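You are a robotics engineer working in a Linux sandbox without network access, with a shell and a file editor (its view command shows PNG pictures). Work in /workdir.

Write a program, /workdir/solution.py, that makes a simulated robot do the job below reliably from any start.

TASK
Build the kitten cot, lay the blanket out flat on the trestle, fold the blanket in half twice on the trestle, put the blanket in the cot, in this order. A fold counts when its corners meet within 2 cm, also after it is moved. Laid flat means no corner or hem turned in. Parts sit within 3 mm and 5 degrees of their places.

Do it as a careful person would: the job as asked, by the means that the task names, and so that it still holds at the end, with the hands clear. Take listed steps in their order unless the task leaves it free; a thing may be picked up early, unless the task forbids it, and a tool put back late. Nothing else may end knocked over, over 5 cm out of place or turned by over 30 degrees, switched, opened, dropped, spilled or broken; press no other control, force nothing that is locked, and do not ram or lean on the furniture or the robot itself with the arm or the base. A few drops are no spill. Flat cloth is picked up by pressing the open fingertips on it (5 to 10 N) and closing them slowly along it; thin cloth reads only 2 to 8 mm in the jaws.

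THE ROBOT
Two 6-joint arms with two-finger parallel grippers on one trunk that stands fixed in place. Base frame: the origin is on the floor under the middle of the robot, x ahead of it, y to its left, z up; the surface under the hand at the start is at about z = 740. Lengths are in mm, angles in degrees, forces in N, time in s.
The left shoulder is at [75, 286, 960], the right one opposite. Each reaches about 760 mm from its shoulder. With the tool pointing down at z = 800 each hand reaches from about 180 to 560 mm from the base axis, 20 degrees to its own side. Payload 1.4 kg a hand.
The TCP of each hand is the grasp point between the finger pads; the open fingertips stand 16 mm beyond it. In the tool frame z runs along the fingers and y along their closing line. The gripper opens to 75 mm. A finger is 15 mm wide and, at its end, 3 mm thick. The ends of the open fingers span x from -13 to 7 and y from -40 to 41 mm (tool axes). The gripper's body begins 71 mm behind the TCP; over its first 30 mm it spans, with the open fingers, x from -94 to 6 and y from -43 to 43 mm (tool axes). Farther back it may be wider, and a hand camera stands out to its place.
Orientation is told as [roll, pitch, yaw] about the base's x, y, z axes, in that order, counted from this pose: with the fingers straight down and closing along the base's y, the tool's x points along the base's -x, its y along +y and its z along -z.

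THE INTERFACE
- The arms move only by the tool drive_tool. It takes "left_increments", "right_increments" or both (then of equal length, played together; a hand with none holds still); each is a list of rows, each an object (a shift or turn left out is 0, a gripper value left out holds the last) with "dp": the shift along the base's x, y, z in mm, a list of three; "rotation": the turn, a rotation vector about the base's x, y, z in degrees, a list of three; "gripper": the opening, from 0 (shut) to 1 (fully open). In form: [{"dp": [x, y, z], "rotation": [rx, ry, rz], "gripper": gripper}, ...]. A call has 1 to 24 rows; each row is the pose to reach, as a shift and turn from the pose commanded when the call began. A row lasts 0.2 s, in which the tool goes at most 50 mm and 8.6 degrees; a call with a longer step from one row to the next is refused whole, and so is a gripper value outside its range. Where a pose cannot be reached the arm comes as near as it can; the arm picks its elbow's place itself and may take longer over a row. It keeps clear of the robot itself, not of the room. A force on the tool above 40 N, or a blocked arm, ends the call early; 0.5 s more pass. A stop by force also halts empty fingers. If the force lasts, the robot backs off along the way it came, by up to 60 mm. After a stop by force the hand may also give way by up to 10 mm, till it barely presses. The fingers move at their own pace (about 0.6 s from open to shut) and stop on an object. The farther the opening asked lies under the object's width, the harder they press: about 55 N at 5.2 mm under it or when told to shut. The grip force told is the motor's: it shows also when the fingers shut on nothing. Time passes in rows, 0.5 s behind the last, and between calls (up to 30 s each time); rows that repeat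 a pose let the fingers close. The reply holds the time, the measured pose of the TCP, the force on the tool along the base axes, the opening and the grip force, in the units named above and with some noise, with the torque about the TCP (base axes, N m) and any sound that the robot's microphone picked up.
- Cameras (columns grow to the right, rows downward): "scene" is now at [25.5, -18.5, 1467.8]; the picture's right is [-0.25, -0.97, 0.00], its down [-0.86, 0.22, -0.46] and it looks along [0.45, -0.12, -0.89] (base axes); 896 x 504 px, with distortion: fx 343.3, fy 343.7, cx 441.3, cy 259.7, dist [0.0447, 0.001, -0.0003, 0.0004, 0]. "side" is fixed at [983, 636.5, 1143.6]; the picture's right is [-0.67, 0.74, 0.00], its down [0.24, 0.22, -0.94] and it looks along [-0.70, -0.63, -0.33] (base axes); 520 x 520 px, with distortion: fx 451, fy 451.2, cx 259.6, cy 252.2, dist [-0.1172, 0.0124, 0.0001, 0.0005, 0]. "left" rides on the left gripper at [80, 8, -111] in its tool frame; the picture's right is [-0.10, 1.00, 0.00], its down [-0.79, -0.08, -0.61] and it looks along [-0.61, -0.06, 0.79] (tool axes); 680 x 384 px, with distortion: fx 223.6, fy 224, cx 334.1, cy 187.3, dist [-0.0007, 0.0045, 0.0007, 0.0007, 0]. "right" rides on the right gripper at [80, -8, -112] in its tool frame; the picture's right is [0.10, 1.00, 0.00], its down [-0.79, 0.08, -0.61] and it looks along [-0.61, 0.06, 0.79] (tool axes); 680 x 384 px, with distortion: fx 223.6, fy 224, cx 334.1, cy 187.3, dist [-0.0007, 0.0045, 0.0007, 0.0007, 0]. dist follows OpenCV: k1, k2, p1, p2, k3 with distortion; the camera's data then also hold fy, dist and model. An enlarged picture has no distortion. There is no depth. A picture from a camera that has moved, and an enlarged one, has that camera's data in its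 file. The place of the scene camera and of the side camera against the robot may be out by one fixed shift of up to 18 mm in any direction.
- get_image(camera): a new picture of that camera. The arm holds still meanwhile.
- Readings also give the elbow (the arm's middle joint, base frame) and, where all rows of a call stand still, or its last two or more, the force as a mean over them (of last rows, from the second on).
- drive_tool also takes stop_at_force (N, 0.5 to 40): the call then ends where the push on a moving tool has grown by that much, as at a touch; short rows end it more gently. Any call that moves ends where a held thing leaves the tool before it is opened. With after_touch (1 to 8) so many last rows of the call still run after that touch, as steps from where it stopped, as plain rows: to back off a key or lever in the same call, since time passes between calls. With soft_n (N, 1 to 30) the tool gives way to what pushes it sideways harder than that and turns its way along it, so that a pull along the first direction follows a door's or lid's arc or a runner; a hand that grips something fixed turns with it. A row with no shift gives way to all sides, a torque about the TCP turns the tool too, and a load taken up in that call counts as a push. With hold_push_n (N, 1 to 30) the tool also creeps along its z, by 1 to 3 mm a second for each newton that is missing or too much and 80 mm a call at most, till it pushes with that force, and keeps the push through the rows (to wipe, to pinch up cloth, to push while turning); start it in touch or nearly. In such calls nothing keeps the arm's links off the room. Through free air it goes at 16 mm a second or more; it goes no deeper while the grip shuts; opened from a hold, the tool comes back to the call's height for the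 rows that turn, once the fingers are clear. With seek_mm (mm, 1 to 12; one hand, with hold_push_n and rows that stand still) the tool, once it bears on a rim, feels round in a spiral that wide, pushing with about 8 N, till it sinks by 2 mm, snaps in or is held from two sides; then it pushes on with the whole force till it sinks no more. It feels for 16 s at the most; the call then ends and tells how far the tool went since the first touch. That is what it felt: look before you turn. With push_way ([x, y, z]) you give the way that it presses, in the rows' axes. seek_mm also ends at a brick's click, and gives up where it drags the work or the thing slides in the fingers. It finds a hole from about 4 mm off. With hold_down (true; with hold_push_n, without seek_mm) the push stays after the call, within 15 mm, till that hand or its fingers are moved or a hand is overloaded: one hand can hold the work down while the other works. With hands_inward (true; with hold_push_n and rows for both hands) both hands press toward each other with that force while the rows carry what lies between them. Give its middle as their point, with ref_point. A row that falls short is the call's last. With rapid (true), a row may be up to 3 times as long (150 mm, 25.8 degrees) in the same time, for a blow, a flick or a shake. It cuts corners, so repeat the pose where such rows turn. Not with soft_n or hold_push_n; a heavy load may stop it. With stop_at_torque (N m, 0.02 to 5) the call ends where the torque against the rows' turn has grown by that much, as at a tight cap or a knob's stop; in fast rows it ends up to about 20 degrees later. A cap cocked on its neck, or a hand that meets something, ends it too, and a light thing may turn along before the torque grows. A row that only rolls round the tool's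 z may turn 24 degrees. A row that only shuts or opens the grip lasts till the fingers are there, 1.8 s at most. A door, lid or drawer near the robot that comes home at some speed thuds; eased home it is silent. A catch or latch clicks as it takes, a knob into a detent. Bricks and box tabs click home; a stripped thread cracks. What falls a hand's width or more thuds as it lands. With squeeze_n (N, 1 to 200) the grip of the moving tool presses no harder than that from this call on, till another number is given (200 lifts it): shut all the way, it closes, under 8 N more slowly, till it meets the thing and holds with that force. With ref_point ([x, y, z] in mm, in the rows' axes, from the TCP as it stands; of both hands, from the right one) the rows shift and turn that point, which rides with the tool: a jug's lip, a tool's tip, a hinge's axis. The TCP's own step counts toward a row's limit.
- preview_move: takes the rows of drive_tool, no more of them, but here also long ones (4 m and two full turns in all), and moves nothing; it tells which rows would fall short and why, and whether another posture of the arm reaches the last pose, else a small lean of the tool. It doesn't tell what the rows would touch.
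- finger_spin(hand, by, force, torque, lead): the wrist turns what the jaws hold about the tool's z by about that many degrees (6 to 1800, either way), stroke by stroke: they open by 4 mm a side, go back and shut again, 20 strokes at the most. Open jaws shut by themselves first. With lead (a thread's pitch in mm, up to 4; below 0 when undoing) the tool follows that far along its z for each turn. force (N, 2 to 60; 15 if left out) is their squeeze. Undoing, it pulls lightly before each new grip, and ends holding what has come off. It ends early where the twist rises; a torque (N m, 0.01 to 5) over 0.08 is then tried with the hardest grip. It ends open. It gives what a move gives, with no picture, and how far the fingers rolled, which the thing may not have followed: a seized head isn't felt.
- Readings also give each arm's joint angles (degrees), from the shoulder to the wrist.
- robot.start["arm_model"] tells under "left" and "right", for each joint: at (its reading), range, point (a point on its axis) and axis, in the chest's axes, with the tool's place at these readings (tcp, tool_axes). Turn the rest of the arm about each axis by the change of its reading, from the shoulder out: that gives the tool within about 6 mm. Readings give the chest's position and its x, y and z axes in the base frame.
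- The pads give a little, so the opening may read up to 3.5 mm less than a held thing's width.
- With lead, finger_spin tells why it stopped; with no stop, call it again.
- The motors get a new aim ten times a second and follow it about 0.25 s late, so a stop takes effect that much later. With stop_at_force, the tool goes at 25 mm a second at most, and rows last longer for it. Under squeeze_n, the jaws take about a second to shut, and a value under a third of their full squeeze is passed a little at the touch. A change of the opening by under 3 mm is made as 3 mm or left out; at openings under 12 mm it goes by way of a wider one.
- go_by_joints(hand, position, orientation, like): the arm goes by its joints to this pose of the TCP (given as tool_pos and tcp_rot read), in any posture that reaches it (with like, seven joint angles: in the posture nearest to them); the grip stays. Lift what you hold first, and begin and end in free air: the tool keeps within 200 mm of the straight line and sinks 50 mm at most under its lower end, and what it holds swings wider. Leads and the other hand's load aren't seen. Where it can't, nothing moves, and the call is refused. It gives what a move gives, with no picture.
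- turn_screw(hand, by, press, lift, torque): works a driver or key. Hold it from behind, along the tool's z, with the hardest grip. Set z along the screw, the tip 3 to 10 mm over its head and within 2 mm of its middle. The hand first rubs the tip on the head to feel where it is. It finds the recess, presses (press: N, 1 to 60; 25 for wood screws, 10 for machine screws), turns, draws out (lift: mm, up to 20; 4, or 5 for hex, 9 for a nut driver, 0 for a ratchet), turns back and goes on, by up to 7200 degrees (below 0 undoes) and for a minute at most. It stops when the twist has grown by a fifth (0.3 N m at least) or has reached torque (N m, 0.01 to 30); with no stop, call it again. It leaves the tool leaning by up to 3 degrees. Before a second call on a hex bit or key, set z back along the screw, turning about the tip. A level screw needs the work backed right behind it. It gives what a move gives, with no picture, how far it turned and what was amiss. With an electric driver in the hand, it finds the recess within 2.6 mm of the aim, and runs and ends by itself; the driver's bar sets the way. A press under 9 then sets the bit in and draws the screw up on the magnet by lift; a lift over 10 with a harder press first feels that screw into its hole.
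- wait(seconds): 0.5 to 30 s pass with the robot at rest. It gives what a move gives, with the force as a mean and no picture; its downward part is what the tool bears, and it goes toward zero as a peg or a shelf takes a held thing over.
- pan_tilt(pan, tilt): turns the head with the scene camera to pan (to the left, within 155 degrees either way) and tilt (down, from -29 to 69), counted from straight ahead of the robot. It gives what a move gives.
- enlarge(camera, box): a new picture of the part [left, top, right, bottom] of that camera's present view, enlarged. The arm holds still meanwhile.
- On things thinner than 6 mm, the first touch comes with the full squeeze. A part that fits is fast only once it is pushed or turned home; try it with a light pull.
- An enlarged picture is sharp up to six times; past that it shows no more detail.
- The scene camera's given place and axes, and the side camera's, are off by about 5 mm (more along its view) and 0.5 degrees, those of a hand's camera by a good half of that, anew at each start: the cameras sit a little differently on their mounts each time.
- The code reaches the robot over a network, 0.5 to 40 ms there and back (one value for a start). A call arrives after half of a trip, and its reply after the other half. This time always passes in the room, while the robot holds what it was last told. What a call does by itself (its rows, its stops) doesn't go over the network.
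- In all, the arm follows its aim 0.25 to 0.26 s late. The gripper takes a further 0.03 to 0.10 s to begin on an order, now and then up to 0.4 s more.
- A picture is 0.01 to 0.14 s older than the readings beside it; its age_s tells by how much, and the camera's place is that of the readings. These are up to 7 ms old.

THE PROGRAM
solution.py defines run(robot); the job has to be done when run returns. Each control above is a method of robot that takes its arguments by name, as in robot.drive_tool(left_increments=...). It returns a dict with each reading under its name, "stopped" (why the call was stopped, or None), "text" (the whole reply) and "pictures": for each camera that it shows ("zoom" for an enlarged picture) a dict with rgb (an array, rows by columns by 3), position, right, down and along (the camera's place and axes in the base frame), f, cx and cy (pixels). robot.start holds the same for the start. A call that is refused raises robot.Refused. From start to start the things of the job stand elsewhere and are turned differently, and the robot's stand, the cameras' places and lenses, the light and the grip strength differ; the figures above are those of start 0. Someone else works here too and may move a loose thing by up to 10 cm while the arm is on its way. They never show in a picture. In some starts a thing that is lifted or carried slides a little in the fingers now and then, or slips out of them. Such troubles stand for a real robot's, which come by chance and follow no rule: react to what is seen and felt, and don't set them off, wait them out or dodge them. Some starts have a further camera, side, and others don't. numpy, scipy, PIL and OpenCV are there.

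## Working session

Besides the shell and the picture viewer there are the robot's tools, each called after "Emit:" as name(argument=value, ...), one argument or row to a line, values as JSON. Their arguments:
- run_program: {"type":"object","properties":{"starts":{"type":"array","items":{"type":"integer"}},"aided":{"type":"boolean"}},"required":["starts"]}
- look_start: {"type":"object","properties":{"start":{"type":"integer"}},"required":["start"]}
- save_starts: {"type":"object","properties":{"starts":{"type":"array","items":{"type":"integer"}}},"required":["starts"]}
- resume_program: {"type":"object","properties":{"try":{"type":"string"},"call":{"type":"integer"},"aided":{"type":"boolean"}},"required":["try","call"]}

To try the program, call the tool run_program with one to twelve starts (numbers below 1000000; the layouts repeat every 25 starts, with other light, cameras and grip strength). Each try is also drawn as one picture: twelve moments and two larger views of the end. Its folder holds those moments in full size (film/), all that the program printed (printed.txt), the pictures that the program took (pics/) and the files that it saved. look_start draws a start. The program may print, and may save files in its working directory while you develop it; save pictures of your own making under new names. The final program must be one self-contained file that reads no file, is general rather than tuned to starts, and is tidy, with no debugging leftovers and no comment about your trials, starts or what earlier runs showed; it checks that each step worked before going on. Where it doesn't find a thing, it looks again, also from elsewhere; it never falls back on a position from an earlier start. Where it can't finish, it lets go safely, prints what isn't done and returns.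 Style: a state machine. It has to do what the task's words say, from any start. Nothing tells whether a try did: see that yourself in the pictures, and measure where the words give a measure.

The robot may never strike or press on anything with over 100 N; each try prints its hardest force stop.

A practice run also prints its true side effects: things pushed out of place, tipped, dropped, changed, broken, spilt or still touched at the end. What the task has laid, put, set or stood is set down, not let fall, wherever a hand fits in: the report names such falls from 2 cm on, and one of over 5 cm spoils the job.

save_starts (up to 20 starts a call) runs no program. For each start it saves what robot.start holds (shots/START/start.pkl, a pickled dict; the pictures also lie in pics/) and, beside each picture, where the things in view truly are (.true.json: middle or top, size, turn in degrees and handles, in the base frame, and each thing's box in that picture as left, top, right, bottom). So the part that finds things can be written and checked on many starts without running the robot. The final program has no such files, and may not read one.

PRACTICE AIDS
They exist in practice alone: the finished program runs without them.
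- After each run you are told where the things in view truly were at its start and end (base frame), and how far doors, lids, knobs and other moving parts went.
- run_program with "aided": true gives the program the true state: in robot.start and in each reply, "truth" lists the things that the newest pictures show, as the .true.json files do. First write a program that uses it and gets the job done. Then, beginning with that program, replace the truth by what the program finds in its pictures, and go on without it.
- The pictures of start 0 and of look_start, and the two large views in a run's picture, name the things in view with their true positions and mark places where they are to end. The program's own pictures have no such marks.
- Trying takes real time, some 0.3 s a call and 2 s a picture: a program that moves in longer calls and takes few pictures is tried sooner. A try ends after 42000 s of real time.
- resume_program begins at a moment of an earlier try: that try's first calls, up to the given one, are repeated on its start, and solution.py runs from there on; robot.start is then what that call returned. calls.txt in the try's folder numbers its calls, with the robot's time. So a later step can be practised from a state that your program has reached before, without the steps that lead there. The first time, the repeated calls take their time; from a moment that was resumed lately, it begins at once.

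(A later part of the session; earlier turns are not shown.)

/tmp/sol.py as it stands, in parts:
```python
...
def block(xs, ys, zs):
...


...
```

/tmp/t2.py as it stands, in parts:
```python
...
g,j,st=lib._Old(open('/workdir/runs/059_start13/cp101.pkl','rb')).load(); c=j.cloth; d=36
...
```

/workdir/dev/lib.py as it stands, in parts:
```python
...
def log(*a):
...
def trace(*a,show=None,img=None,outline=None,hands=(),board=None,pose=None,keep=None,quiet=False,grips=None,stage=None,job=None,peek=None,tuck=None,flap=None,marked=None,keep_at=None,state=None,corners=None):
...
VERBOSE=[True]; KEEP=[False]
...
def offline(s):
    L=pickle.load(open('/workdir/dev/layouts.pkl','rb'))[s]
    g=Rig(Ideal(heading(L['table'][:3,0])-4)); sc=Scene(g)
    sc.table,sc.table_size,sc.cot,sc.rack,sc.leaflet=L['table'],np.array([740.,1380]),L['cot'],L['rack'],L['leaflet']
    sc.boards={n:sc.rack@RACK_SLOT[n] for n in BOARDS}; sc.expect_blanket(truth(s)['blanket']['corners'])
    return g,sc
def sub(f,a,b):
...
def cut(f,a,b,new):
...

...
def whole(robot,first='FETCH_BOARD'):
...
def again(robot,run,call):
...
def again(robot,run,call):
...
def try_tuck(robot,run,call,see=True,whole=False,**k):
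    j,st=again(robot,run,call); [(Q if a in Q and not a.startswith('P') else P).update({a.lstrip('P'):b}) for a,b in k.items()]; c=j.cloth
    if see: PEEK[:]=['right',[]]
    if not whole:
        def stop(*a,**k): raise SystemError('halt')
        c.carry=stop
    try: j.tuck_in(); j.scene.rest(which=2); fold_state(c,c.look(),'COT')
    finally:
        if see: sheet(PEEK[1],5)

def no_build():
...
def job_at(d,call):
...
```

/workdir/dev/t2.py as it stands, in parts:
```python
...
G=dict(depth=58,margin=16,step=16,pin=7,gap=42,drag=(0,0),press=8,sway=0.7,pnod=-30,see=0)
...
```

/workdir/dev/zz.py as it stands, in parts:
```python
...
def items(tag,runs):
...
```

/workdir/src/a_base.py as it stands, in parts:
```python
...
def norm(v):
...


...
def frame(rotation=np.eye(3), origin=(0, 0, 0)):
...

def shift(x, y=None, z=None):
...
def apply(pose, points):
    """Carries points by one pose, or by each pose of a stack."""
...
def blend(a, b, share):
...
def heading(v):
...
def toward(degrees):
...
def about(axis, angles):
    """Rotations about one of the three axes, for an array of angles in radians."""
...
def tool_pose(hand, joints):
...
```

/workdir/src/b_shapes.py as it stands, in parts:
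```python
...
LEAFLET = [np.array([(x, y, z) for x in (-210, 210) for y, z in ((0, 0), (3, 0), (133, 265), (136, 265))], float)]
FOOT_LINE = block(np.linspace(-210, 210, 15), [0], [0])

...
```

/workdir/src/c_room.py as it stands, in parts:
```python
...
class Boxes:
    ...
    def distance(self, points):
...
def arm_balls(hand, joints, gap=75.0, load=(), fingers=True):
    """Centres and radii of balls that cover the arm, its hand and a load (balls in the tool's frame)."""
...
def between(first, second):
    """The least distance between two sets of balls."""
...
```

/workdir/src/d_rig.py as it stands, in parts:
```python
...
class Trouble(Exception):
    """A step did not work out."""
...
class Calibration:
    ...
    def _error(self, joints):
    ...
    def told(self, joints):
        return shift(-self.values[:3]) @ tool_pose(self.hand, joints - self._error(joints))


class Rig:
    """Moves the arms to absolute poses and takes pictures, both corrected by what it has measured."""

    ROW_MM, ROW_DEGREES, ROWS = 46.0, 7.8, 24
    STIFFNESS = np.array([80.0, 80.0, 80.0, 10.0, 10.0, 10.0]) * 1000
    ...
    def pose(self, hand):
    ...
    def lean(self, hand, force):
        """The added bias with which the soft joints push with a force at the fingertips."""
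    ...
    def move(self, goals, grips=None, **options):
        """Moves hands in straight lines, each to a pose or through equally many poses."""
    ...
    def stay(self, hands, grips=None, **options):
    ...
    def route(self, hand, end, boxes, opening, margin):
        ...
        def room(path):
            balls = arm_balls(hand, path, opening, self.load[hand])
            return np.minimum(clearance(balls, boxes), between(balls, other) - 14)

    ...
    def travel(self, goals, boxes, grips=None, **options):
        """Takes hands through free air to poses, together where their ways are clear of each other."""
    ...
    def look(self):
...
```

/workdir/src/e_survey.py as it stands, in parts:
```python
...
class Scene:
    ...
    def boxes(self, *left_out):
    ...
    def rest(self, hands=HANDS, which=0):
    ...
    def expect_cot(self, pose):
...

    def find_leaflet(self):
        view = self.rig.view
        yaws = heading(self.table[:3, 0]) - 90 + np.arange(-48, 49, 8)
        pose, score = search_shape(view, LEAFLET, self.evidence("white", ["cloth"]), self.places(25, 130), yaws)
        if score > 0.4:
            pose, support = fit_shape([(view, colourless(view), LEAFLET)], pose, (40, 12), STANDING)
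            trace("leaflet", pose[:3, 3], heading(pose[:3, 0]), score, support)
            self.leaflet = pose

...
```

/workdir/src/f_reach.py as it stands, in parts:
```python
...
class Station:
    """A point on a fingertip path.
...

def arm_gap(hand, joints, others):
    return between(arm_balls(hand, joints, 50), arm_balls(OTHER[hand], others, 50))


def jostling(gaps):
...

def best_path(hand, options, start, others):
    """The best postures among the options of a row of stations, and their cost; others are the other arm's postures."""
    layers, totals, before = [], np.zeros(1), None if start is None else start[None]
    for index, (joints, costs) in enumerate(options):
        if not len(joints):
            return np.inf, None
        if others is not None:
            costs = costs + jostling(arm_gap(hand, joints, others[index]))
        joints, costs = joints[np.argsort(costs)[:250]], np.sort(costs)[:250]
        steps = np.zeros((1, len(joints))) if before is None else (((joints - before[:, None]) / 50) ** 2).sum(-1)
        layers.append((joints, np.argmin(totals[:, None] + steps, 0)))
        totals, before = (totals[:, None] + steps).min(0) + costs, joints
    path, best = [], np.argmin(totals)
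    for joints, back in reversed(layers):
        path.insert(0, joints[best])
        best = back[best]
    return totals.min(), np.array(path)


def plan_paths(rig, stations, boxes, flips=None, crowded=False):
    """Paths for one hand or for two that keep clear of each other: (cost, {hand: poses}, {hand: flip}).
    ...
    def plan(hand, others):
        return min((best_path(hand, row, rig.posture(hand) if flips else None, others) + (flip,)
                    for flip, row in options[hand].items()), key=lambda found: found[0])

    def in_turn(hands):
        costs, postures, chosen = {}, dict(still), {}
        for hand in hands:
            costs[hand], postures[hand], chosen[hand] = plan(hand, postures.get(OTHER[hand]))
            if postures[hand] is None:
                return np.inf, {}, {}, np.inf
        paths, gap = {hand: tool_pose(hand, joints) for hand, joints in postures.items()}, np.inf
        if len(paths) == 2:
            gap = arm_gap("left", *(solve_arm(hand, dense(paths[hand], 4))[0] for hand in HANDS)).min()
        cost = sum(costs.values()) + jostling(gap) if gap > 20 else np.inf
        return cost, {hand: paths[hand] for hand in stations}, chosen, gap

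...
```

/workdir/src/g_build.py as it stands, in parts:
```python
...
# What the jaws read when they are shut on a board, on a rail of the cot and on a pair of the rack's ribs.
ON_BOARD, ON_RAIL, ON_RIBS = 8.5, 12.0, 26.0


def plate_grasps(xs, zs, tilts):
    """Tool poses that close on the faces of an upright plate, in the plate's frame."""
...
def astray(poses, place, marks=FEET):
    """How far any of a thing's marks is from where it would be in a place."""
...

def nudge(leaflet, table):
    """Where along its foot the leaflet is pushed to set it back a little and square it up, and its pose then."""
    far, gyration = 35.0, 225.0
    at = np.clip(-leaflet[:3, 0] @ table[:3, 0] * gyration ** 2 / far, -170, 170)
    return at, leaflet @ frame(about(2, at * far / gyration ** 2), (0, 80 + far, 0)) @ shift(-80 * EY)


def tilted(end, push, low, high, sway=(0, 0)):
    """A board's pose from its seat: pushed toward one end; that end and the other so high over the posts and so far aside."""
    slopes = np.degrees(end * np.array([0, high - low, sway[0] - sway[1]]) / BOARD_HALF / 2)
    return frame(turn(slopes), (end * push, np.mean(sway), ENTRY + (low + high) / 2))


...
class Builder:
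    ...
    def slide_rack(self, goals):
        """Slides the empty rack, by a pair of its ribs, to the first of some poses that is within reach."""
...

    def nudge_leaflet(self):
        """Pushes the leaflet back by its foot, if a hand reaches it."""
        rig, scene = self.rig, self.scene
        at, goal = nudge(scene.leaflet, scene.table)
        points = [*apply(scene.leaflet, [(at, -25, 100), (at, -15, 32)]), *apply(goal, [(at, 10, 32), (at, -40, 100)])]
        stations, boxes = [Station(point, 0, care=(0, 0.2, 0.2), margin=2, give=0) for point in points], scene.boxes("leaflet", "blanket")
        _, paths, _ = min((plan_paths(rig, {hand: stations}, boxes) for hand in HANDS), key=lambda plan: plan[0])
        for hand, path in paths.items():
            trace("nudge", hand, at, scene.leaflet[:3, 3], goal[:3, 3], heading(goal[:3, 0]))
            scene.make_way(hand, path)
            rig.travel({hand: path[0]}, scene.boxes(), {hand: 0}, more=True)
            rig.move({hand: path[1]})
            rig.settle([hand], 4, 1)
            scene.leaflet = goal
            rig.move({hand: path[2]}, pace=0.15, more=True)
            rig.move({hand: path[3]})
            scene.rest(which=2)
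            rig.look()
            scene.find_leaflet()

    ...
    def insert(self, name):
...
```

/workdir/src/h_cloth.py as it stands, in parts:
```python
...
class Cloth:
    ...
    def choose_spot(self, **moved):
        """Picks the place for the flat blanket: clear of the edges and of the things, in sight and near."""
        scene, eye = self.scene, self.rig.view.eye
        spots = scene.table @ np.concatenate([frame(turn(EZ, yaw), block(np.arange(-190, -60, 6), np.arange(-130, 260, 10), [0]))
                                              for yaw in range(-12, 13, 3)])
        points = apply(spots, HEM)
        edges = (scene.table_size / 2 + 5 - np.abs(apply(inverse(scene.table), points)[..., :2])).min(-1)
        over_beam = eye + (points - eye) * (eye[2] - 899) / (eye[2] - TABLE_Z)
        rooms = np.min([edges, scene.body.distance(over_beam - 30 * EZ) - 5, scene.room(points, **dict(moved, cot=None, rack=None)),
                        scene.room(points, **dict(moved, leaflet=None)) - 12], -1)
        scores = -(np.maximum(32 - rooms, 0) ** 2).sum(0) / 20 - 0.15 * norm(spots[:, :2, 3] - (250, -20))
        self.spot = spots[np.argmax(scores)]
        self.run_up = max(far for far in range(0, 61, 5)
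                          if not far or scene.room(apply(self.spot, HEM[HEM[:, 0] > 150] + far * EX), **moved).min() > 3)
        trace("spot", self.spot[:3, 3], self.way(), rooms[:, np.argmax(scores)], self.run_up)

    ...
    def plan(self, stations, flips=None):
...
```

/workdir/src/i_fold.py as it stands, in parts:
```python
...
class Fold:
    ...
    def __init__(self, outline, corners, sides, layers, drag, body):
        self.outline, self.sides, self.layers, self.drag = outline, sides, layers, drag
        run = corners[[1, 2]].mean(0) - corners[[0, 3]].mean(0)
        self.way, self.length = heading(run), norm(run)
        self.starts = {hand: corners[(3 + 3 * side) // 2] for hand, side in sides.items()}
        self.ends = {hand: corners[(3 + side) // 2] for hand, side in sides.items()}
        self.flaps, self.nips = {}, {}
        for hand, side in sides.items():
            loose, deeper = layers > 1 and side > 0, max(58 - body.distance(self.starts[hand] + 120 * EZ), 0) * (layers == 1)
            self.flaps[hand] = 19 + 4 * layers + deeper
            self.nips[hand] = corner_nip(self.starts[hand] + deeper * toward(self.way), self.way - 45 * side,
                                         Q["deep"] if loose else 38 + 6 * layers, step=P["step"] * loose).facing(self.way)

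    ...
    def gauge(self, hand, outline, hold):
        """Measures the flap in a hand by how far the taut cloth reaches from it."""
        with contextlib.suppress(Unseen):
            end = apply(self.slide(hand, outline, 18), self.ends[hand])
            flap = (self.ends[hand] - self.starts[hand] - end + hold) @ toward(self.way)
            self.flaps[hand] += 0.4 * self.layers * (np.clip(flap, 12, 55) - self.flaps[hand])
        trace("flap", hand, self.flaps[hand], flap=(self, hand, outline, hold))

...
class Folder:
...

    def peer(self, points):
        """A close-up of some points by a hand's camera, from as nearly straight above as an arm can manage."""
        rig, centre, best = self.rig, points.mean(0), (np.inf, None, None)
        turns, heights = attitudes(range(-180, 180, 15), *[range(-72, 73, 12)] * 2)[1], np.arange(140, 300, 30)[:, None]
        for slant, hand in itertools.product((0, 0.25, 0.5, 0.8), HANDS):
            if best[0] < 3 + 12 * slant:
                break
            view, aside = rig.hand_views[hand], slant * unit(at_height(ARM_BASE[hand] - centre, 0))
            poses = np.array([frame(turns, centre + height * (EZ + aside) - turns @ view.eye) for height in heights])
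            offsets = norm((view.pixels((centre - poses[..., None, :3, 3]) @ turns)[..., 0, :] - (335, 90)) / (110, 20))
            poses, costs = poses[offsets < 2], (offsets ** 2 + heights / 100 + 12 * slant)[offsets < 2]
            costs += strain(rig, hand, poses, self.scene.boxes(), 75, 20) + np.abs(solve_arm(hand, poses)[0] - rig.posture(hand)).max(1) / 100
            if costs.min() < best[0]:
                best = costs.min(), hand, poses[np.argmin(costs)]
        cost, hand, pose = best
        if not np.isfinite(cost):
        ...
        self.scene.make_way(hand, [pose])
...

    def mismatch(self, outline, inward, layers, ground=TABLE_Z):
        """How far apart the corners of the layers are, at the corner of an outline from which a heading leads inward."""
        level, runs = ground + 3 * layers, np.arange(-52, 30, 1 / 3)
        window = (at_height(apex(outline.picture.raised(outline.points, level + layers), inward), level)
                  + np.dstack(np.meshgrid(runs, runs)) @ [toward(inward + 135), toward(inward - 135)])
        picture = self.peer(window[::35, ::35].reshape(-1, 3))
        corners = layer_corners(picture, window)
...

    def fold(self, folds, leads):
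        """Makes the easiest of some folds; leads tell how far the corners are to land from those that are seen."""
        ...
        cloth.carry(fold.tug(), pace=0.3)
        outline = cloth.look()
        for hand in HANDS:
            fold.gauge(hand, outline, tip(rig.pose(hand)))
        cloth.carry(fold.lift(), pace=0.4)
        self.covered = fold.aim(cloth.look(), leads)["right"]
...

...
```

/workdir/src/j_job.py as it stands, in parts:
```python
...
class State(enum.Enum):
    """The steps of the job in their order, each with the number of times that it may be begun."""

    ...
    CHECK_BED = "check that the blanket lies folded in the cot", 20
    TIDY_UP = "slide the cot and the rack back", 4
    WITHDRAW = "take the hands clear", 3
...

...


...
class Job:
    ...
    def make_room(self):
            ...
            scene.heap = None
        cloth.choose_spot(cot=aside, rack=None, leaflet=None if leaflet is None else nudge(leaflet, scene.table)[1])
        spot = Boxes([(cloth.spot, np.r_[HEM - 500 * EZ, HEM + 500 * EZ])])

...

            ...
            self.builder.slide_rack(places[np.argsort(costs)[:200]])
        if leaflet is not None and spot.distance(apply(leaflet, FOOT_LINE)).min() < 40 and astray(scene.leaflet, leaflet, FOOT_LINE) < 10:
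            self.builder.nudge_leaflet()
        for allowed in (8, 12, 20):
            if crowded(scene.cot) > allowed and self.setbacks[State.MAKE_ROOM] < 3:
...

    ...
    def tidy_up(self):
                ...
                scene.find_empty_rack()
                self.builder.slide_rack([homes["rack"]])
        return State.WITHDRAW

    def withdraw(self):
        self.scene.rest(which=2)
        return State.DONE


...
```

```bash
cd /workdir; python3 - <<'EOF'
import sys; sys.path.insert(0,'/workdir/dev')
from lib import *
# arms' gap also as the robot reads it
sub('d','''        return shift(-self.values[:3]) @ tool_pose(self.hand, joints - self._error(joints))
''','''        return shift(-self.values[:3]) @ tool_pose(self.hand, joints - self._error(joints))

    def bodies(self, joints):
        """The arm's balls where they are, and where the robot, which guards its arms by its readings, takes them to be."""
        centres, radii = arm_balls(self.hand, joints - self._error(joints), 50)
        return arm_balls(self.hand, joints, 50), (centres - self.values[:3], radii)
''')
sub('d','between(balls, other) - 14)','between(balls, other) - 24)')
sub('f','''def arm_gap(hand, joints, others):
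    return between(arm_balls(hand, joints, 50), arm_balls(OTHER[hand], others, 50))
''','''def arm_gap(rig, hand, joints, others):
    return np.minimum(*map(between, rig.calibration[hand].bodies(joints), rig.calibration[OTHER[hand]].bodies(others)))
''')
sub('f','def best_path(hand, options','def best_path(rig, hand, options')
sub('f','jostling(arm_gap(hand, joints','jostling(arm_gap(rig, hand, joints')
sub('f','(best_path(hand, row,','(best_path(rig, hand, row,')
sub('f','arm_gap("left", *','arm_gap(rig, "left", *')
# fold
sub('i','max(58 - body.distance','max(34 - body.distance')
sub('i','''    def peer(self, points):
        """A close-up of some points by a hand's camera, from as nearly straight above as an arm can manage."""''','''    def peer(self, points, upward):
        """A close-up of some points by a hand's camera, from as near to a direction as an arm can manage."""''')
sub('i','centre + height * (EZ + aside)','centre + height * (upward + aside)')
sub('i','''        """How far apart the corners of the layers are, at the corner of an outline from which a heading leads inward."""''','''        """How far apart the corners of the layers are, at the corner of an outline from which a heading leads inward.

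        The hem of a single layer shows on another only when it is seen from outside.
        """''')
sub('i','self.peer(window[::35, ::35].reshape(-1, 3))','self.peer(window[::35, ::35].reshape(-1, 3), EZ - 0.42 * (layers == 2) * toward(inward))')
sub('i','''        outline = cloth.look()
        for hand in HANDS:
            fold.gauge(hand, outline, tip(rig.pose(hand)))
''','''        with contextlib.suppress(Unseen):
            outline = cloth.look()
            for hand in HANDS:
                fold.gauge(hand, outline, tip(rig.pose(hand)))
''')
# leaflet
cut('g','def nudge(leaflet, table):','def tilted(','''def nudge(leaflet, table, far):
    """Where along its foot the leaflet is pushed to set it back so far and square it up, and its pose then."""
    gyration = 225.0
    at = np.clip(-leaflet[:3, 0] @ table[:3, 0] * gyration ** 2 / far, -170, 170)
    return at, leaflet @ frame(about(2, at * far / gyration ** 2), LEAFLET_MIDDLE + far * EY) @ shift(-LEAFLET_MIDDLE)


''')
sub('b','FOOT_LINE = block(np.linspace(-210, 210, 15), [0], [0])','FOOT_LINE, LEAFLET_MIDDLE = block(np.linspace(-210, 210, 15), [0], [0]), 80 * EY')
sub('g','''ON_BOARD, ON_RAIL, ON_RIBS = 8.5, 12.0, 26.0
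''','''ON_BOARD, ON_RAIL, ON_RIBS = 8.5, 12.0, 26.0
# How far a thing may be left from its place.
LEEWAY = 38.0
''')
sub('g','''    def nudge_leaflet(self):
        """Pushes the leaflet back by its foot, if a hand reaches it."""
        rig, scene = self.rig, self.scene
        at, goal = nudge(scene.leaflet, scene.table)
''','''    def clasp(self, start, end, boxes):
        """Paths on which the hands take the leaflet between them by its edges and slide it from one pose to another."""
        def stations(side, up):
            course = (start, 45, -20), (start, 30, 30), (start, 0, 30), (end, 0, 30), (end, 30, 30), (end, 45, -20)
            return [Station(apply(pose, (-side * (210 + out), up / 2 + back, up)), heading(pose[:3, 1]) + 90 - 25 * side,
                            care=(1.5, 0.3, 1), margin=2, give=0, sway=-55) for pose, out, back in course]

        return min((plan_paths(self.rig, {hand: stations(side, up) for hand, side in SIDE.items()}, boxes) for up in (45, 90)),
                   key=lambda plan: plan[0])[1]

    def leaflet_leeway(self, home):
        """How far the leaflet may be pushed back: a little, or as far as is of use if the hands can draw it home again."""
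        return next((far for far in np.arange(685 - home[0, 3], LEEWAY + 12, -10)
                     if self.clasp(nudge(home, self.scene.table, far + 12)[1], home, self.scene.body)), LEEWAY)

    def draw_leaflet(self, goal):
        rig, scene = self.rig, self.scene
        paths = self.clasp(scene.leaflet, goal, scene.boxes("leaflet", "blanket"))
        if not paths:
            raise Trouble("the leaflet is out of reach")
        trace("draw leaflet", scene.leaflet[:3, 3], goal[:3, 3], [path[2][:3, 2] for path in paths.values()])
        before, beside, touching, drawn, free, clear = (dict(zip(paths, poses)) for poses in zip(*paths.values()))
        rig.travel(before, scene.boxes(), dict.fromkeys(HANDS, 0), more=True)
        rig.move(beside)
        slack = rig.sag(HANDS)
        rig.move(touching, bias=slack, pace=0.3, more=True)
        rig.stay(HANDS, bias={hand: slack[hand] + rig.lean(hand, 6 * side * goal[:3, 0]) for hand, side in SIDE.items()}, rows=4, more=True)
        scene.leaflet = goal
        rig.move(drawn, pace=0.15)
        trace("drawn", tuck=self)
        rig.move(free, bias=slack, pace=0.3, more=True)
        rig.move(clear)
        scene.find_leaflet(anew=True)

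    def nudge_leaflet(self, far):
        """Pushes the leaflet back by its foot, if a hand reaches it."""
        rig, scene = self.rig, self.scene
        at, goal = nudge(scene.leaflet, scene.table, far)
''')
sub('g','''            scene.rest(which=2)
            rig.look()
            scene.find_leaflet()
''','''            scene.find_leaflet(anew=True)
''')
sub('e','''    def find_leaflet(self):
        view = self.rig.view
''','''    def find_leaflet(self, anew=False):
        if anew:
            self.rest(which=2)
        view = self.rig.look() if anew else self.rig.view
''')
sub('j','''        cloth.choose_spot(cot=aside, rack=None, leaflet=None if leaflet is None else nudge(leaflet, scene.table)[1])
''','''        far = 0 if leaflet is None or astray(scene.leaflet, leaflet, FOOT_LINE) > 10 else self.builder.leaflet_leeway(leaflet)
        cloth.choose_spot(cot=aside, rack=None, leaflet=nudge(leaflet, scene.table, far)[1] if far else scene.leaflet)
''')
sub('j','''        if leaflet is not None and spot.distance(apply(leaflet, FOOT_LINE)).min() < 40 and astray(scene.leaflet, leaflet, FOOT_LINE) < 10:
            self.builder.nudge_leaflet()
''','''        if far and spot.distance(apply(leaflet, FOOT_LINE)).min() < 40:
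            self.builder.nudge_leaflet(far)
''')
sub('j','''                self.builder.slide_rack([homes["rack"]])
        return State.WITHDRAW
''','''                self.builder.slide_rack([homes["rack"]])
        scene.find_leaflet(anew=True)
        if homes["leaflet"] is not None and astray(scene.leaflet, homes["leaflet"], [LEAFLET_MIDDLE]) > LEEWAY + 5:
            self.builder.draw_leaflet(blend(homes["leaflet"], scene.leaflet, 0.15))
            return State.TIDY_UP
        return State.WITHDRAW
''')
sub('j','TIDY_UP = "slide the cot and the rack back", 4','TIDY_UP = "slide the cot, the rack and the leaflet back", 7')
sub('h','''        self.spot = spots[np.argmax(scores)]
''','''        self.spot = spots[np.argmax(scores)]
        if max(norm(self.at(0, side * LONG / 2)[:2] - ARM_BASE[hand][:2]) for hand, side in SIDE.items()) > 580:
            raise Trouble("the trestle has no room for it within both hands' reach")
''')
EOF
grep -n "def astray" -A4 src/*.py; cat > /tmp/a.py <<'EOF'
import sys; sys.path.insert(0,'/workdir/dev')
from lib import *
for s,n in ((223,126),(224,186),(217,172),(200,142),(119,130),(213,130),(103,999),(106,999),(108,999)):
    d=f'runs/{128 if n<999 else 127}_start{s}'; n=int(re.search(r'\[(\d+) [^\]]*\] STATE MAKE_ROOM',open(d+'/log.txt').read())[1]); j=job_at(d,n); b=j.builder; sc=j.scene; L=j.homes['leaflet']; t=time.time()
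    far=b.leaflet_leeway(L); G=nudge(L,sc.table,far)[1]; print(s,L[:2,3].round(),round(heading(L[:3,0])),'far',round(far),round(heading(G[:3,0])),'t %.1f'%(time.time()-t))
    try: j.cloth.choose_spot(cot=shift(-100*sc.table[:3,1])@j.homes['cot'],rack=None,leaflet=G)
    except Trouble as e: print(e)
    if far>40:
        sc.expect_cot(j.homes['cot']); p=b.clasp(G,blend(L,G,.15),sc.boxes('leaflet','blanket')); print({h:[(tip(q).astype(int).tolist(),q[:3,2].round(1).tolist(),q[:3,0].round(1).tolist()) for q in v[2:4]] for h,v in p.items()})
EOF
python3 /tmp/a.py
```

```text
src/g_build.py:71:def astray(poses, place, marks=FEET):
src/g_build.py-72-    """How far any of a thing's marks is from where it would be in a place."""
src/g_build.py-73-    return norm(apply(poses, marks) - apply(place, marks)).max(-1)
src/g_build.py-74-
src/g_build.py-75-
223 [ 572. -106.] -98 far 113 -90 t 1.6
spot [455.7 -21.9 740. ] -0.32 [121.6  29.4  38.1 219.1] 35
{'left': [([759, 77, 830], [0.8, -0.4, -0.4], [-0.4, 0.2, -0.9]), ([687, 89, 830], [0.7, -0.4, -0.6], [-0.5, 0.3, -0.8])], 'right': [([756, -342, 830], [0.8, 0.4, -0.4], [-0.4, -0.2, -0.9]), ([638, -327, 830], [0.6, 0.2, -0.8], [-0.8, -0.3, -0.6])]}
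224 [579. -31.] -78 far 106 -90 t 1.5
spot [436.1 -22.1 740. ] -0.05 [105.9  30.1  54.1 170.6] 50
{'left': [([755, 219, 830], [0.8, -0.4, -0.4], [-0.4, 0.2, -0.9]), ([629, 195, 830], [0.7, -0.2, -0.6], [-0.6, 0.2, -0.8])], 'right': [([755, -200, 830], [0.9, 0.3, -0.4], [-0.3, -0.3, -0.9]), ([706, -217, 830], [0.7, 0.3, -0.6], [-0.4, -0.5, -0.7])]}
217 [608. 240.] -89 far 77 -90 t 0.8
spot [437.6 -13.  740. ] -0.15 [59.8 28.  56.7 32.3] 50
{'left': [([738, 452, 785], [0.8, -0.1, -0.6], [-0.4, 0.6, -0.7]), ([669, 451, 785], [0.7, -0.3, -0.6], [-0.6, 0.3, -0.8])], 'right': [([736, 32, 785], [0.8, 0.5, -0.3], [-0.5, 0.6, -0.6]), ([674, 31, 785], [0.7, 0.4, -0.6], [-0.7, 0.2, -0.7])]}
200 [648. 124.] -100 far 38 -93 t 0.0
spot [452.6 -20.3 740. ] -0.48 [123.8  26.1  32.2  80.9] 25
119 [ 682. -159.] -73 far 38 -80 t 0.0
spot [452.1 -17.7 740. ] 0.26 [ 72.   28.8  37.9 331.1] 35
213 [667.   4.] -81 far 38 -88 t 0.0
spot [458.6 -15.1 740. ] -0.30 [77.8 32.4 47.6 32.1] 40Traceback (most recent call last):
  File "/tmp/a.py", line 4, in <module>
    d=f'runs/{128 if n<999 else 127}_start{s}'; n=int(re.search(r'\[(\d+) [^\]]*\] STATE MAKE_ROOM',open(d+'/log.txt').read())[1]); j=job_at(d,n); b=j.builder; sc=j.scene; L=j.homes['leaflet']; t=time.time()
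                                                      ~~~~~~~~~~~~~~~~~~~~~~~~~~~~~~~~~~~~~~~~~~~~~~~~~~~~~~~~~~~~~~~~~~~~~~~~^^^
TypeError: 'NoneType' object is not subscriptable
```

```bash
cd /workdir; python3 - <<'EOF'
import sys; sys.path.insert(0,'/workdir/dev')
from lib import *
sub('g','''        def stations(side, up):
            course = (start, 45, -20), (start, 30, 30), (start, 0, 30), (end, 0, 30), (end, 30, 30), (end, 45, -20)
            return [Station(apply(pose, (-side * (210 + out), up / 2 + back, up)), heading(pose[:3, 1]) + 90 - 25 * side,
                            care=(1.5, 0.3, 1), margin=2, give=0, sway=-55) for pose, out, back in course]

        return min((plan_paths(self.rig, {hand: stations(side, up) for hand, side in SIDE.items()}, boxes) for up in (45, 90)),
                   key=lambda plan: plan[0])[1]
''','''        course = (start, 255, 0), (start, 240, 52), (start, 210, 52), (end, 210, 52), (end, 240, 52), (end, 255, 0)
        return plan_paths(self.rig, {hand: [Station(apply(pose, (-side * out, back, 42)), heading(pose[:3, 1]) + 90 - 25 * side,
                                                    care=(1.5, 0.3, 1), margin=2, give=0, sway=-55) for pose, out, back in course]
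                                     for hand, side in SIDE.items()}, boxes)[1]
''')
EOF
sed -i 's/,(200,142).*(108,999))/)/' /tmp/a.py; python3 /tmp/a.py; grep -n "def prepared" -A16 dev/lib.py | cut -c1-220; cat > solution.py <<'EOF'
import sys; sys.path.insert(0,'/workdir/dev')
from lib import *
@guard
def run(robot):
    VERBOSE[0]=False; CAP[0]=1150
    Job.inspect=lambda self: State.TIDY_UP
    whole(robot); log('END')
EOF
rm -rf runs/125_start*/pics runs/126_start*/pics runs/127_start*/pics runs/125_start*/cp*.pkl; df -h . | tail -1
```

```text
223 [ 572. -106.] -98 far 113 -90 t 0.7
spot [455.7 -21.9 740. ] -0.32 [121.6  29.4  38.1 219.1] 35
{'left': [([736, 77, 782], [0.8, -0.3, -0.6], [-0.3, 0.7, -0.7]), ([664, 92, 782], [0.7, -0.4, -0.6], [-0.5, 0.3, -0.8])], 'right': [([733, -342, 782], [0.8, 0.1, -0.6], [-0.6, -0.1, -0.8]), ([615, -324, 782], [0.6, 0.2, -0.8], [-0.8, -0.3, -0.6])]}
224 [579. -31.] -78 far 106 -90 t 0.6
spot [436.1 -22.1 740. ] -0.05 [105.9  30.1  54.1 170.6] 50
{'left': [([732, 219, 782], [0.8, -0.2, -0.6], [-0.5, 0.4, -0.7]), ([606, 191, 782], [0.6, -0.1, -0.8], [-0.8, 0.2, -0.6])], 'right': [([732, -200, 782], [0.8, 0.2, -0.6], [-0.5, -0.4, -0.7]), ([683, -221, 782], [0.6, 0.4, -0.6], [-0.5, -0.4, -0.8])]}
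217 [608. 240.] -89 far 77 -90 t 0.4
spot [437.6 -13.  740. ] -0.15 [59.8 28.  56.7 32.3] 50
{'left': [([737, 452, 782], [0.8, -0.1, -0.6], [-0.4, 0.6, -0.7]), ([669, 451, 782], [0.7, -0.3, -0.6], [-0.6, 0.3, -0.8])], 'right': [([736, 32, 782], [0.8, 0.5, -0.3], [-0.5, 0.6, -0.6]), ([674, 31, 782], [0.7, 0.4, -0.6], [-0.7, 0.2, -0.7])]}
183:def prepared(robot):
184-    """dev: survey, cached per start number"""
185-    g=Rig(robot); sc=Scene(g); f=f'/workdir/dev/cache/{start_no()}.pkl'
186-    if os.path.exists(f):
187-        d=pickle.load(open(f,'rb')); sc.__dict__.update(d['scene']); g.gains,g.correction=d['gains'],d['correction']
188-        for h in HANDS: g.calibration[h]=Calibration(h,d['cal'][h]); g.goal[h]=g.pose(h)
189-        sc.body=Boxes((shift(np.mean(list(d['cal'].values()),0)[:3]),p) for p in BODY)
190-        g.reading=robot.pan_tilt(pan=d['pan'],tilt=55); sc.rest(which=2); g.look()
191-    else:
192-        sc.survey(); pan=[c[2]['pan'] for c in calls('.') if c[1]=='pan_tilt'][-1]
193-        pickle.dump(dict(scene={k:v for k,v in sc.__dict__.items() if k!='rig'},gains=g.gains,correction=g.correction,cal={h:g.calibration[h].values for h in HANDS},pan=pan),open(f,'wb'))
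194-    return g,sc
195-def cut(f,a,b,new):
196-    f='/workdir/src/'+[x for x in os.listdir('/workdir/src') if x.startswith(f)][0]; s=open(f).read(); i=s.index(a); j=s.index(b,i) if b else len(s); open(f,'w').write(s[:i]+new+s[j:])
197-
198-class Replay:
199-    """feeds a recorded try back to the program"""
/dev/vda        252G   21G   61G  26% /
```

Emit:
run_program(
  starts=[223,224,217,23,24,124,117,118,18,43,103,210],
  aided=true,
)

```text
start 223: the program ran to its end; ended at 568 s after 353 calls; force stops 0; side effects: none; picture: runs/129_start223/film.png
truly, at the start (base frame, mm): headboard middle [428.0, 280.0, 820.0], turned 13.0 degrees; footboard middle [440.0, 231.0, 781.0], turned 13.0 degrees; blanket middle [448.0, -188.0, 764.0], its own corners [[390.0, -128.0, 745.0], [510.0, -71.0, 749.0], [404.0, -243.0, 792.0], [285.0, -266.0, 746.0]], 23% lying open; cot top [385.0, -570.0, 768.0], turned -90.0 degrees; kitten cot middle [385.0, -570.0, 782.0], turned -90.0 degrees; board rack middle [434.0, 256.0, 753.0], turned 13.0 degrees; cot leaflet middle [660.0, -123.0, 873.0], turned -97.0 degrees
truly, at the end (base frame, mm): headboard middle [554.0, -557.0, 843.0], turned -89.0 degrees; footboard middle [211.0, -566.0, 803.0], turned -89.0 degrees; blanket middle [448.0, -188.0, 764.0], its own corners [[390.0, -128.0, 745.0], [510.0, -71.0, 749.0], [404.0, -243.0, 792.0], [285.0, -266.0, 746.0]], 23% lying open; cot top [383.0, -561.0, 768.0], turned -89.0 degrees

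start 224: the program ran to its end; ended at 479 s after 247 calls; force stops 0; side effects: none; picture: runs/129_start224/film.png
truly, at the start (base frame, mm): headboard middle [373.0, 252.0, 820.0], turned -11.0 degrees; footboard middle [363.0, 203.0, 781.0], turned -11.0 degrees; blanket middle [362.0, -143.0, 764.0], its own corners [[302.0, -91.0, 744.0], [434.0, -32.0, 754.0], [351.0, -159.0, 811.0], [207.0, -238.0, 743.0]], 22% lying open; trestle top [530.0, -100.0, 740.0], turned -90.0 degrees; cot top [385.0, -520.0, 768.0], turned -90.0 degrees; board rack middle [368.0, 227.0, 753.0], turned -11.0 degrees; kitten cot middle [385.0, -520.0, 782.0], turned -90.0 degrees
truly, at the end (base frame, mm): headboard middle [559.0, -514.0, 843.0], turned -90.0 degrees; footboard middle [215.0, -517.0, 803.0], turned -90.0 degrees; blanket middle [362.0, -143.0, 764.0], its own corners [[302.0, -91.0, 744.0], [434.0, -32.0, 754.0], [351.0, -159.0, 811.0], [207.0, -238.0, 743.0]], 22% lying open; trestle top [530.0, -100.0, 740.0], turned -90.0 degrees; cot top [387.0, -515.0, 768.0], turned -90.0 degrees

start 217: the program ran to its end; ended at 329 s after 205 calls; force stops 0; side effects: none; picture: runs/129_start217/film.png
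truly, at the start (base frame, mm): headboard middle [430.0, 384.0, 820.0], turned 30.0 degrees; footboard middle [455.0, 341.0, 781.0], turned 30.0 degrees; blanket middle [491.0, 43.0, 765.0], its own corners [[442.0, 108.0, 746.0], [574.0, 143.0, 754.0], [469.0, 25.0, 795.0], [330.0, -32.0, 743.0]], 21% lying open; trestle top [580.0, 50.0, 740.0], turned -90.0 degrees; cot top [435.0, -370.0, 768.0], turned -90.0 degrees; board rack middle [443.0, 362.0, 753.0], turned 30.0 degrees; kitten cot middle [435.0, -370.0, 782.0], turned -90.0 degrees
truly, at the end (base frame, mm): headboard middle [604.0, -374.0, 843.0], turned -92.0 degrees; footboard middle [260.0, -363.0, 803.0], turned -92.0 degrees; blanket middle [485.0, 41.0, 765.0], its own corners [[442.0, 108.0, 746.0], [574.0, 143.0, 753.0], [408.0, -13.0, 785.0], [328.0, -32.0, 743.0]], 21% lying open; trestle top [580.0, 50.0, 740.0], turned -90.0 degrees; cot top [432.0, -369.0, 768.0], turned -92.0 degrees

start 23: the program ran to its end; ended at 518 s after 275 calls; force stops 0; side effects: none; picture: runs/129_start23/film.png
truly, at the start (base frame, mm): headboard middle [428.0, 280.0, 820.0], turned 13.0 degrees; footboard middle [440.0, 231.0, 781.0], turned 13.0 degrees; blanket middle [448.0, -188.0, 764.0], its own corners [[390.0, -128.0, 745.0], [510.0, -71.0, 749.0], [404.0, -243.0, 792.0], [285.0, -266.0, 746.0]], 23% lying open; trestle top [530.0, -150.0, 740.0], turned -90.0 degrees; cot top [385.0, -570.0, 768.0], turned -90.0 degrees; board rack middle [434.0, 256.0, 753.0], turned 13.0 degrees; kitten cot middle [385.0, -570.0, 782.0], turned -90.0 degrees; cot leaflet middle [660.0, -123.0, 873.0], turned -97.0 degrees
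truly, at the end (base frame, mm): headboard middle [563.0, -575.0, 843.0], turned -91.0 degrees; footboard middle [218.0, -568.0, 803.0], turned -91.0 degrees; blanket middle [448.0, -188.0, 764.0], its own corners [[390.0, -128.0, 745.0], [510.0, -71.0, 749.0], [404.0, -243.0, 792.0], [285.0, -266.0, 746.0]], 23% lying open; cot top [391.0, -571.0, 768.0], turned -91.0 degrees

start 24: the program ran to its end; ended at 465 s after 236 calls; force stops 0; side effects: none; picture: runs/129_start24/film.png
truly, at the start (base frame, mm): headboard middle [373.0, 252.0, 820.0], turned -11.0 degrees; footboard middle [363.0, 203.0, 781.0], turned -11.0 degrees; blanket middle [362.0, -143.0, 764.0], its own corners [[302.0, -91.0, 744.0], [434.0, -32.0, 754.0], [351.0, -159.0, 811.0], [207.0, -238.0, 743.0]], 22% lying open; trestle top [530.0, -100.0, 740.0], turned -90.0 degrees; cot top [385.0, -520.0, 768.0], turned -90.0 degrees; board rack middle [368.0, 227.0, 753.0], turned -11.0 degrees; kitten cot middle [385.0, -520.0, 782.0], turned -90.0 degrees
truly, at the end (base frame, mm): headboard middle [559.0, -517.0, 843.0], turned -90.0 degrees; footboard middle [215.0, -517.0, 803.0], turned -90.0 degrees; blanket middle [362.0, -143.0, 764.0], its own corners [[302.0, -91.0, 744.0], [434.0, -32.0, 754.0], [351.0, -159.0, 811.0], [207.0, -238.0, 743.0]], 22% lying open; trestle top [530.0, -100.0, 740.0], turned -90.0 degrees; cot top [388.0, -517.0, 768.0], turned -90.0 degrees

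start 124: the program ran to its end; ended at 465 s after 241 calls; force stops 0; side effects: none; picture: runs/129_start124/film.png
truly, at the start (base frame, mm): headboard middle [373.0, 252.0, 820.0], turned -11.0 degrees; footboard middle [363.0, 203.0, 781.0], turned -11.0 degrees; blanket middle [362.0, -143.0, 764.0], its own corners [[302.0, -91.0, 744.0], [434.0, -32.0, 754.0], [351.0, -159.0, 811.0], [207.0, -238.0, 743.0]], 22% lying open; trestle top [530.0, -100.0, 740.0], turned -90.0 degrees; cot top [385.0, -520.0, 768.0], turned -90.0 degrees; board rack middle [368.0, 227.0, 753.0], turned -11.0 degrees; kitten cot middle [385.0, -520.0, 782.0], turned -90.0 degrees; cot leaflet middle [670.0, -17.0, 873.0], turned -77.0 degrees
truly, at the end (base frame, mm): headboard middle [568.0, -518.0, 843.0], turned -92.0 degrees; footboard middle [225.0, -505.0, 803.0], turned -92.0 degrees; blanket middle [362.0, -143.0, 764.0], its own corners [[302.0, -91.0, 744.0], [434.0, -32.0, 754.0], [351.0, -159.0, 811.0], [207.0, -238.0, 743.0]], 22% lying open; trestle top [530.0, -100.0, 740.0], turned -90.0 degrees; cot top [396.0, -510.0, 768.0], turned -92.0 degrees

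start 117: the program ran to its end; ended at 445 s after 323 calls; force stops 0; side effects: none; picture: runs/129_start117/film.png
truly, at the start (base frame, mm): headboard middle [430.0, 384.0, 820.0], turned 30.0 degrees; footboard middle [455.0, 341.0, 781.0], turned 30.0 degrees; blanket middle [491.0, 43.0, 765.0], its own corners [[442.0, 108.0, 746.0], [574.0, 143.0, 754.0], [469.0, 25.0, 795.0], [330.0, -32.0, 743.0]], 21% lying open; trestle top [580.0, 50.0, 740.0], turned -90.0 degrees; cot top [435.0, -370.0, 768.0], turned -90.0 degrees; board rack middle [443.0, 362.0, 753.0], turned 30.0 degrees; kitten cot middle [435.0, -370.0, 782.0], turned -90.0 degrees
truly, at the end (base frame, mm): headboard middle [609.0, -367.0, 843.0], turned -90.0 degrees; footboard middle [265.0, -365.0, 803.0], turned -91.0 degrees; blanket middle [492.0, 44.0, 765.0], its own corners [[442.0, 108.0, 746.0], [574.0, 143.0, 753.0], [472.0, 27.0, 793.0], [330.0, -32.0, 743.0]], 21% lying open; cot top [437.0, -367.0, 768.0], turned -90.0 degrees

start 118: the program ran to its end; ended at 343 s after 202 calls; force stops 0; side effects: none; picture: runs/129_start118/film.png
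truly, at the start (base frame, mm): headboard middle [534.0, 410.0, 820.0], turned -5.0 degrees; footboard middle [529.0, 360.0, 781.0], turned -5.0 degrees; blanket middle [435.0, -99.0, 764.0], its own corners [[366.0, -48.0, 747.0], [493.0, 24.0, 754.0], [411.0, -156.0, 803.0], [278.0, -197.0, 743.0]], 23% lying open; trestle top [580.0, -50.0, 740.0], turned -90.0 degrees; cot top [435.0, -470.0, 768.0], turned -90.0 degrees; board rack middle [532.0, 385.0, 753.0], turned -5.0 degrees; kitten cot middle [435.0, -470.0, 782.0], turned -90.0 degrees
truly, at the end (base frame, mm): headboard middle [602.0, -471.0, 843.0], turned -91.0 degrees; footboard middle [258.0, -465.0, 803.0], turned -91.0 degrees; blanket middle [435.0, -99.0, 764.0], its own corners [[366.0, -48.0, 747.0], [493.0, 24.0, 754.0], [411.0, -156.0, 803.0], [278.0, -197.0, 743.0]], 23% lying open; trestle top [580.0, -50.0, 740.0], turned -90.0 degrees; cot top [430.0, -467.0, 768.0], turned -91.0 degrees

start 18: the program ran to its end; ended at 452 s after 245 calls; force stops 0; side effects: none; picture: runs/129_start18/film.png
truly, at the start (base frame, mm): headboard middle [534.0, 410.0, 820.0], turned -5.0 degrees; footboard middle [529.0, 360.0, 781.0], turned -5.0 degrees; blanket middle [435.0, -99.0, 764.0], its own corners [[366.0, -48.0, 747.0], [493.0, 24.0, 754.0], [411.0, -156.0, 803.0], [278.0, -197.0, 743.0]], 23% lying open; trestle top [580.0, -50.0, 740.0], turned -90.0 degrees; cot top [435.0, -470.0, 768.0], turned -90.0 degrees; board rack middle [532.0, 385.0, 753.0], turned -5.0 degrees; kitten cot middle [435.0, -470.0, 782.0], turned -90.0 degrees
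truly, at the end (base frame, mm): headboard middle [606.0, -472.0, 843.0], turned -89.0 degrees; footboard middle [262.0, -478.0, 803.0], turned -89.0 degrees; blanket middle [435.0, -99.0, 764.0], its own corners [[366.0, -48.0, 747.0], [493.0, 24.0, 754.0], [411.0, -156.0, 803.0], [278.0, -197.0, 743.0]], 23% lying open; trestle top [580.0, -50.0, 740.0], turned -90.0 degrees; cot top [434.0, -475.0, 768.0], turned -89.0 degrees

start 43: the program ran to its end; ended at 443 s after 257 calls; force stops 0; side effects: none; picture: runs/129_start43/film.png
truly, at the start (base frame, mm): headboard middle [534.0, 410.0, 820.0], turned -5.0 degrees; footboard middle [529.0, 360.0, 781.0], turned -5.0 degrees; blanket middle [435.0, -99.0, 764.0], its own corners [[366.0, -48.0, 747.0], [493.0, 24.0, 754.0], [411.0, -156.0, 803.0], [278.0, -197.0, 743.0]], 23% lying open; trestle top [580.0, -50.0, 740.0], turned -90.0 degrees; cot top [435.0, -470.0, 768.0], turned -90.0 degrees; board rack middle [532.0, 385.0, 753.0], turned -5.0 degrees; kitten cot middle [435.0, -470.0, 782.0], turned -90.0 degrees
truly, at the end (base frame, mm): headboard middle [600.0, -468.0, 843.0], turned -90.0 degrees; footboard middle [257.0, -470.0, 803.0], turned -90.0 degrees; blanket middle [435.0, -99.0, 764.0], its own corners [[366.0, -48.0, 747.0], [493.0, 24.0, 754.0], [411.0, -156.0, 803.0], [278.0, -197.0, 743.0]], 23% lying open; trestle top [580.0, -50.0, 740.0], turned -90.0 degrees; cot top [428.0, -468.0, 768.0], turned -90.0 degrees

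start 103: the program ran to its end; ended at 354 s after 186 calls; force stops 0; side effects: none; picture: runs/129_start103/film.png
truly, at the start (base frame, mm): headboard middle [54.0, 610.0, 820.0], turned 55.0 degrees; footboard middle [95.0, 582.0, 781.0], turned 55.0 degrees; blanket middle [456.0, 299.0, 764.0], its own corners [[376.0, 302.0, 744.0], [440.0, 431.0, 755.0], [455.0, 276.0, 803.0], [408.0, 129.0, 743.0]], 23% lying open; trestle top [481.0, 410.0, 740.0], turned -45.0 degrees; cot top [675.0, 11.0, 768.0], turned -45.0 degrees; board rack middle [75.0, 596.0, 753.0], turned 55.0 degrees
truly, at the end (base frame, mm): headboard middle [757.0, 163.0, 843.0], turned -41.0 degrees; footboard middle [530.0, -96.0, 803.0], turned -41.0 degrees; blanket middle [456.0, 299.0, 764.0], its own corners [[376.0, 302.0, 744.0], [440.0, 431.0, 755.0], [455.0, 276.0, 803.0], [408.0, 129.0, 743.0]], 23% lying open; trestle top [481.0, 410.0, 740.0], turned -45.0 degrees; cot top [644.0, 33.0, 768.0], turned -41.0 degrees; board rack middle [77.0, 594.0, 753.0], turned 56.0 degrees

start 210: the program ran to its end; ended at 486 s after 238 calls; force stops 0; side effects: none; picture: runs/129_start210/film.png
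truly, at the start (base frame, mm): headboard middle [463.0, 463.0, 820.0], turned -6.0 degrees; footboard middle [457.0, 413.0, 781.0], turned -6.0 degrees; blanket middle [383.0, -77.0, 764.0], its own corners [[328.0, -23.0, 744.0], [468.0, 27.0, 755.0], [359.0, -96.0, 789.0], [228.0, -168.0, 743.0]], 23% lying open; trestle top [530.0, 0.0, 740.0], turned -90.0 degrees; cot top [385.0, -420.0, 768.0], turned -90.0 degrees; board rack middle [460.0, 438.0, 753.0], turned -6.0 degrees; kitten cot middle [385.0, -420.0, 782.0], turned -90.0 degrees
truly, at the end (base frame, mm): headboard middle [552.0, -425.0, 843.0], turned -89.0 degrees; footboard middle [208.0, -429.0, 803.0], turned -89.0 degrees; blanket middle [383.0, -77.0, 764.0], its own corners [[328.0, -23.0, 744.0], [468.0, 27.0, 755.0], [359.0, -96.0, 789.0], [228.0, -168.0, 743.0]], 23% lying open; trestle top [530.0, 0.0, 740.0], turned -90.0 degrees; cot top [380.0, -427.0, 768.0], turned -89.0 degrees
```

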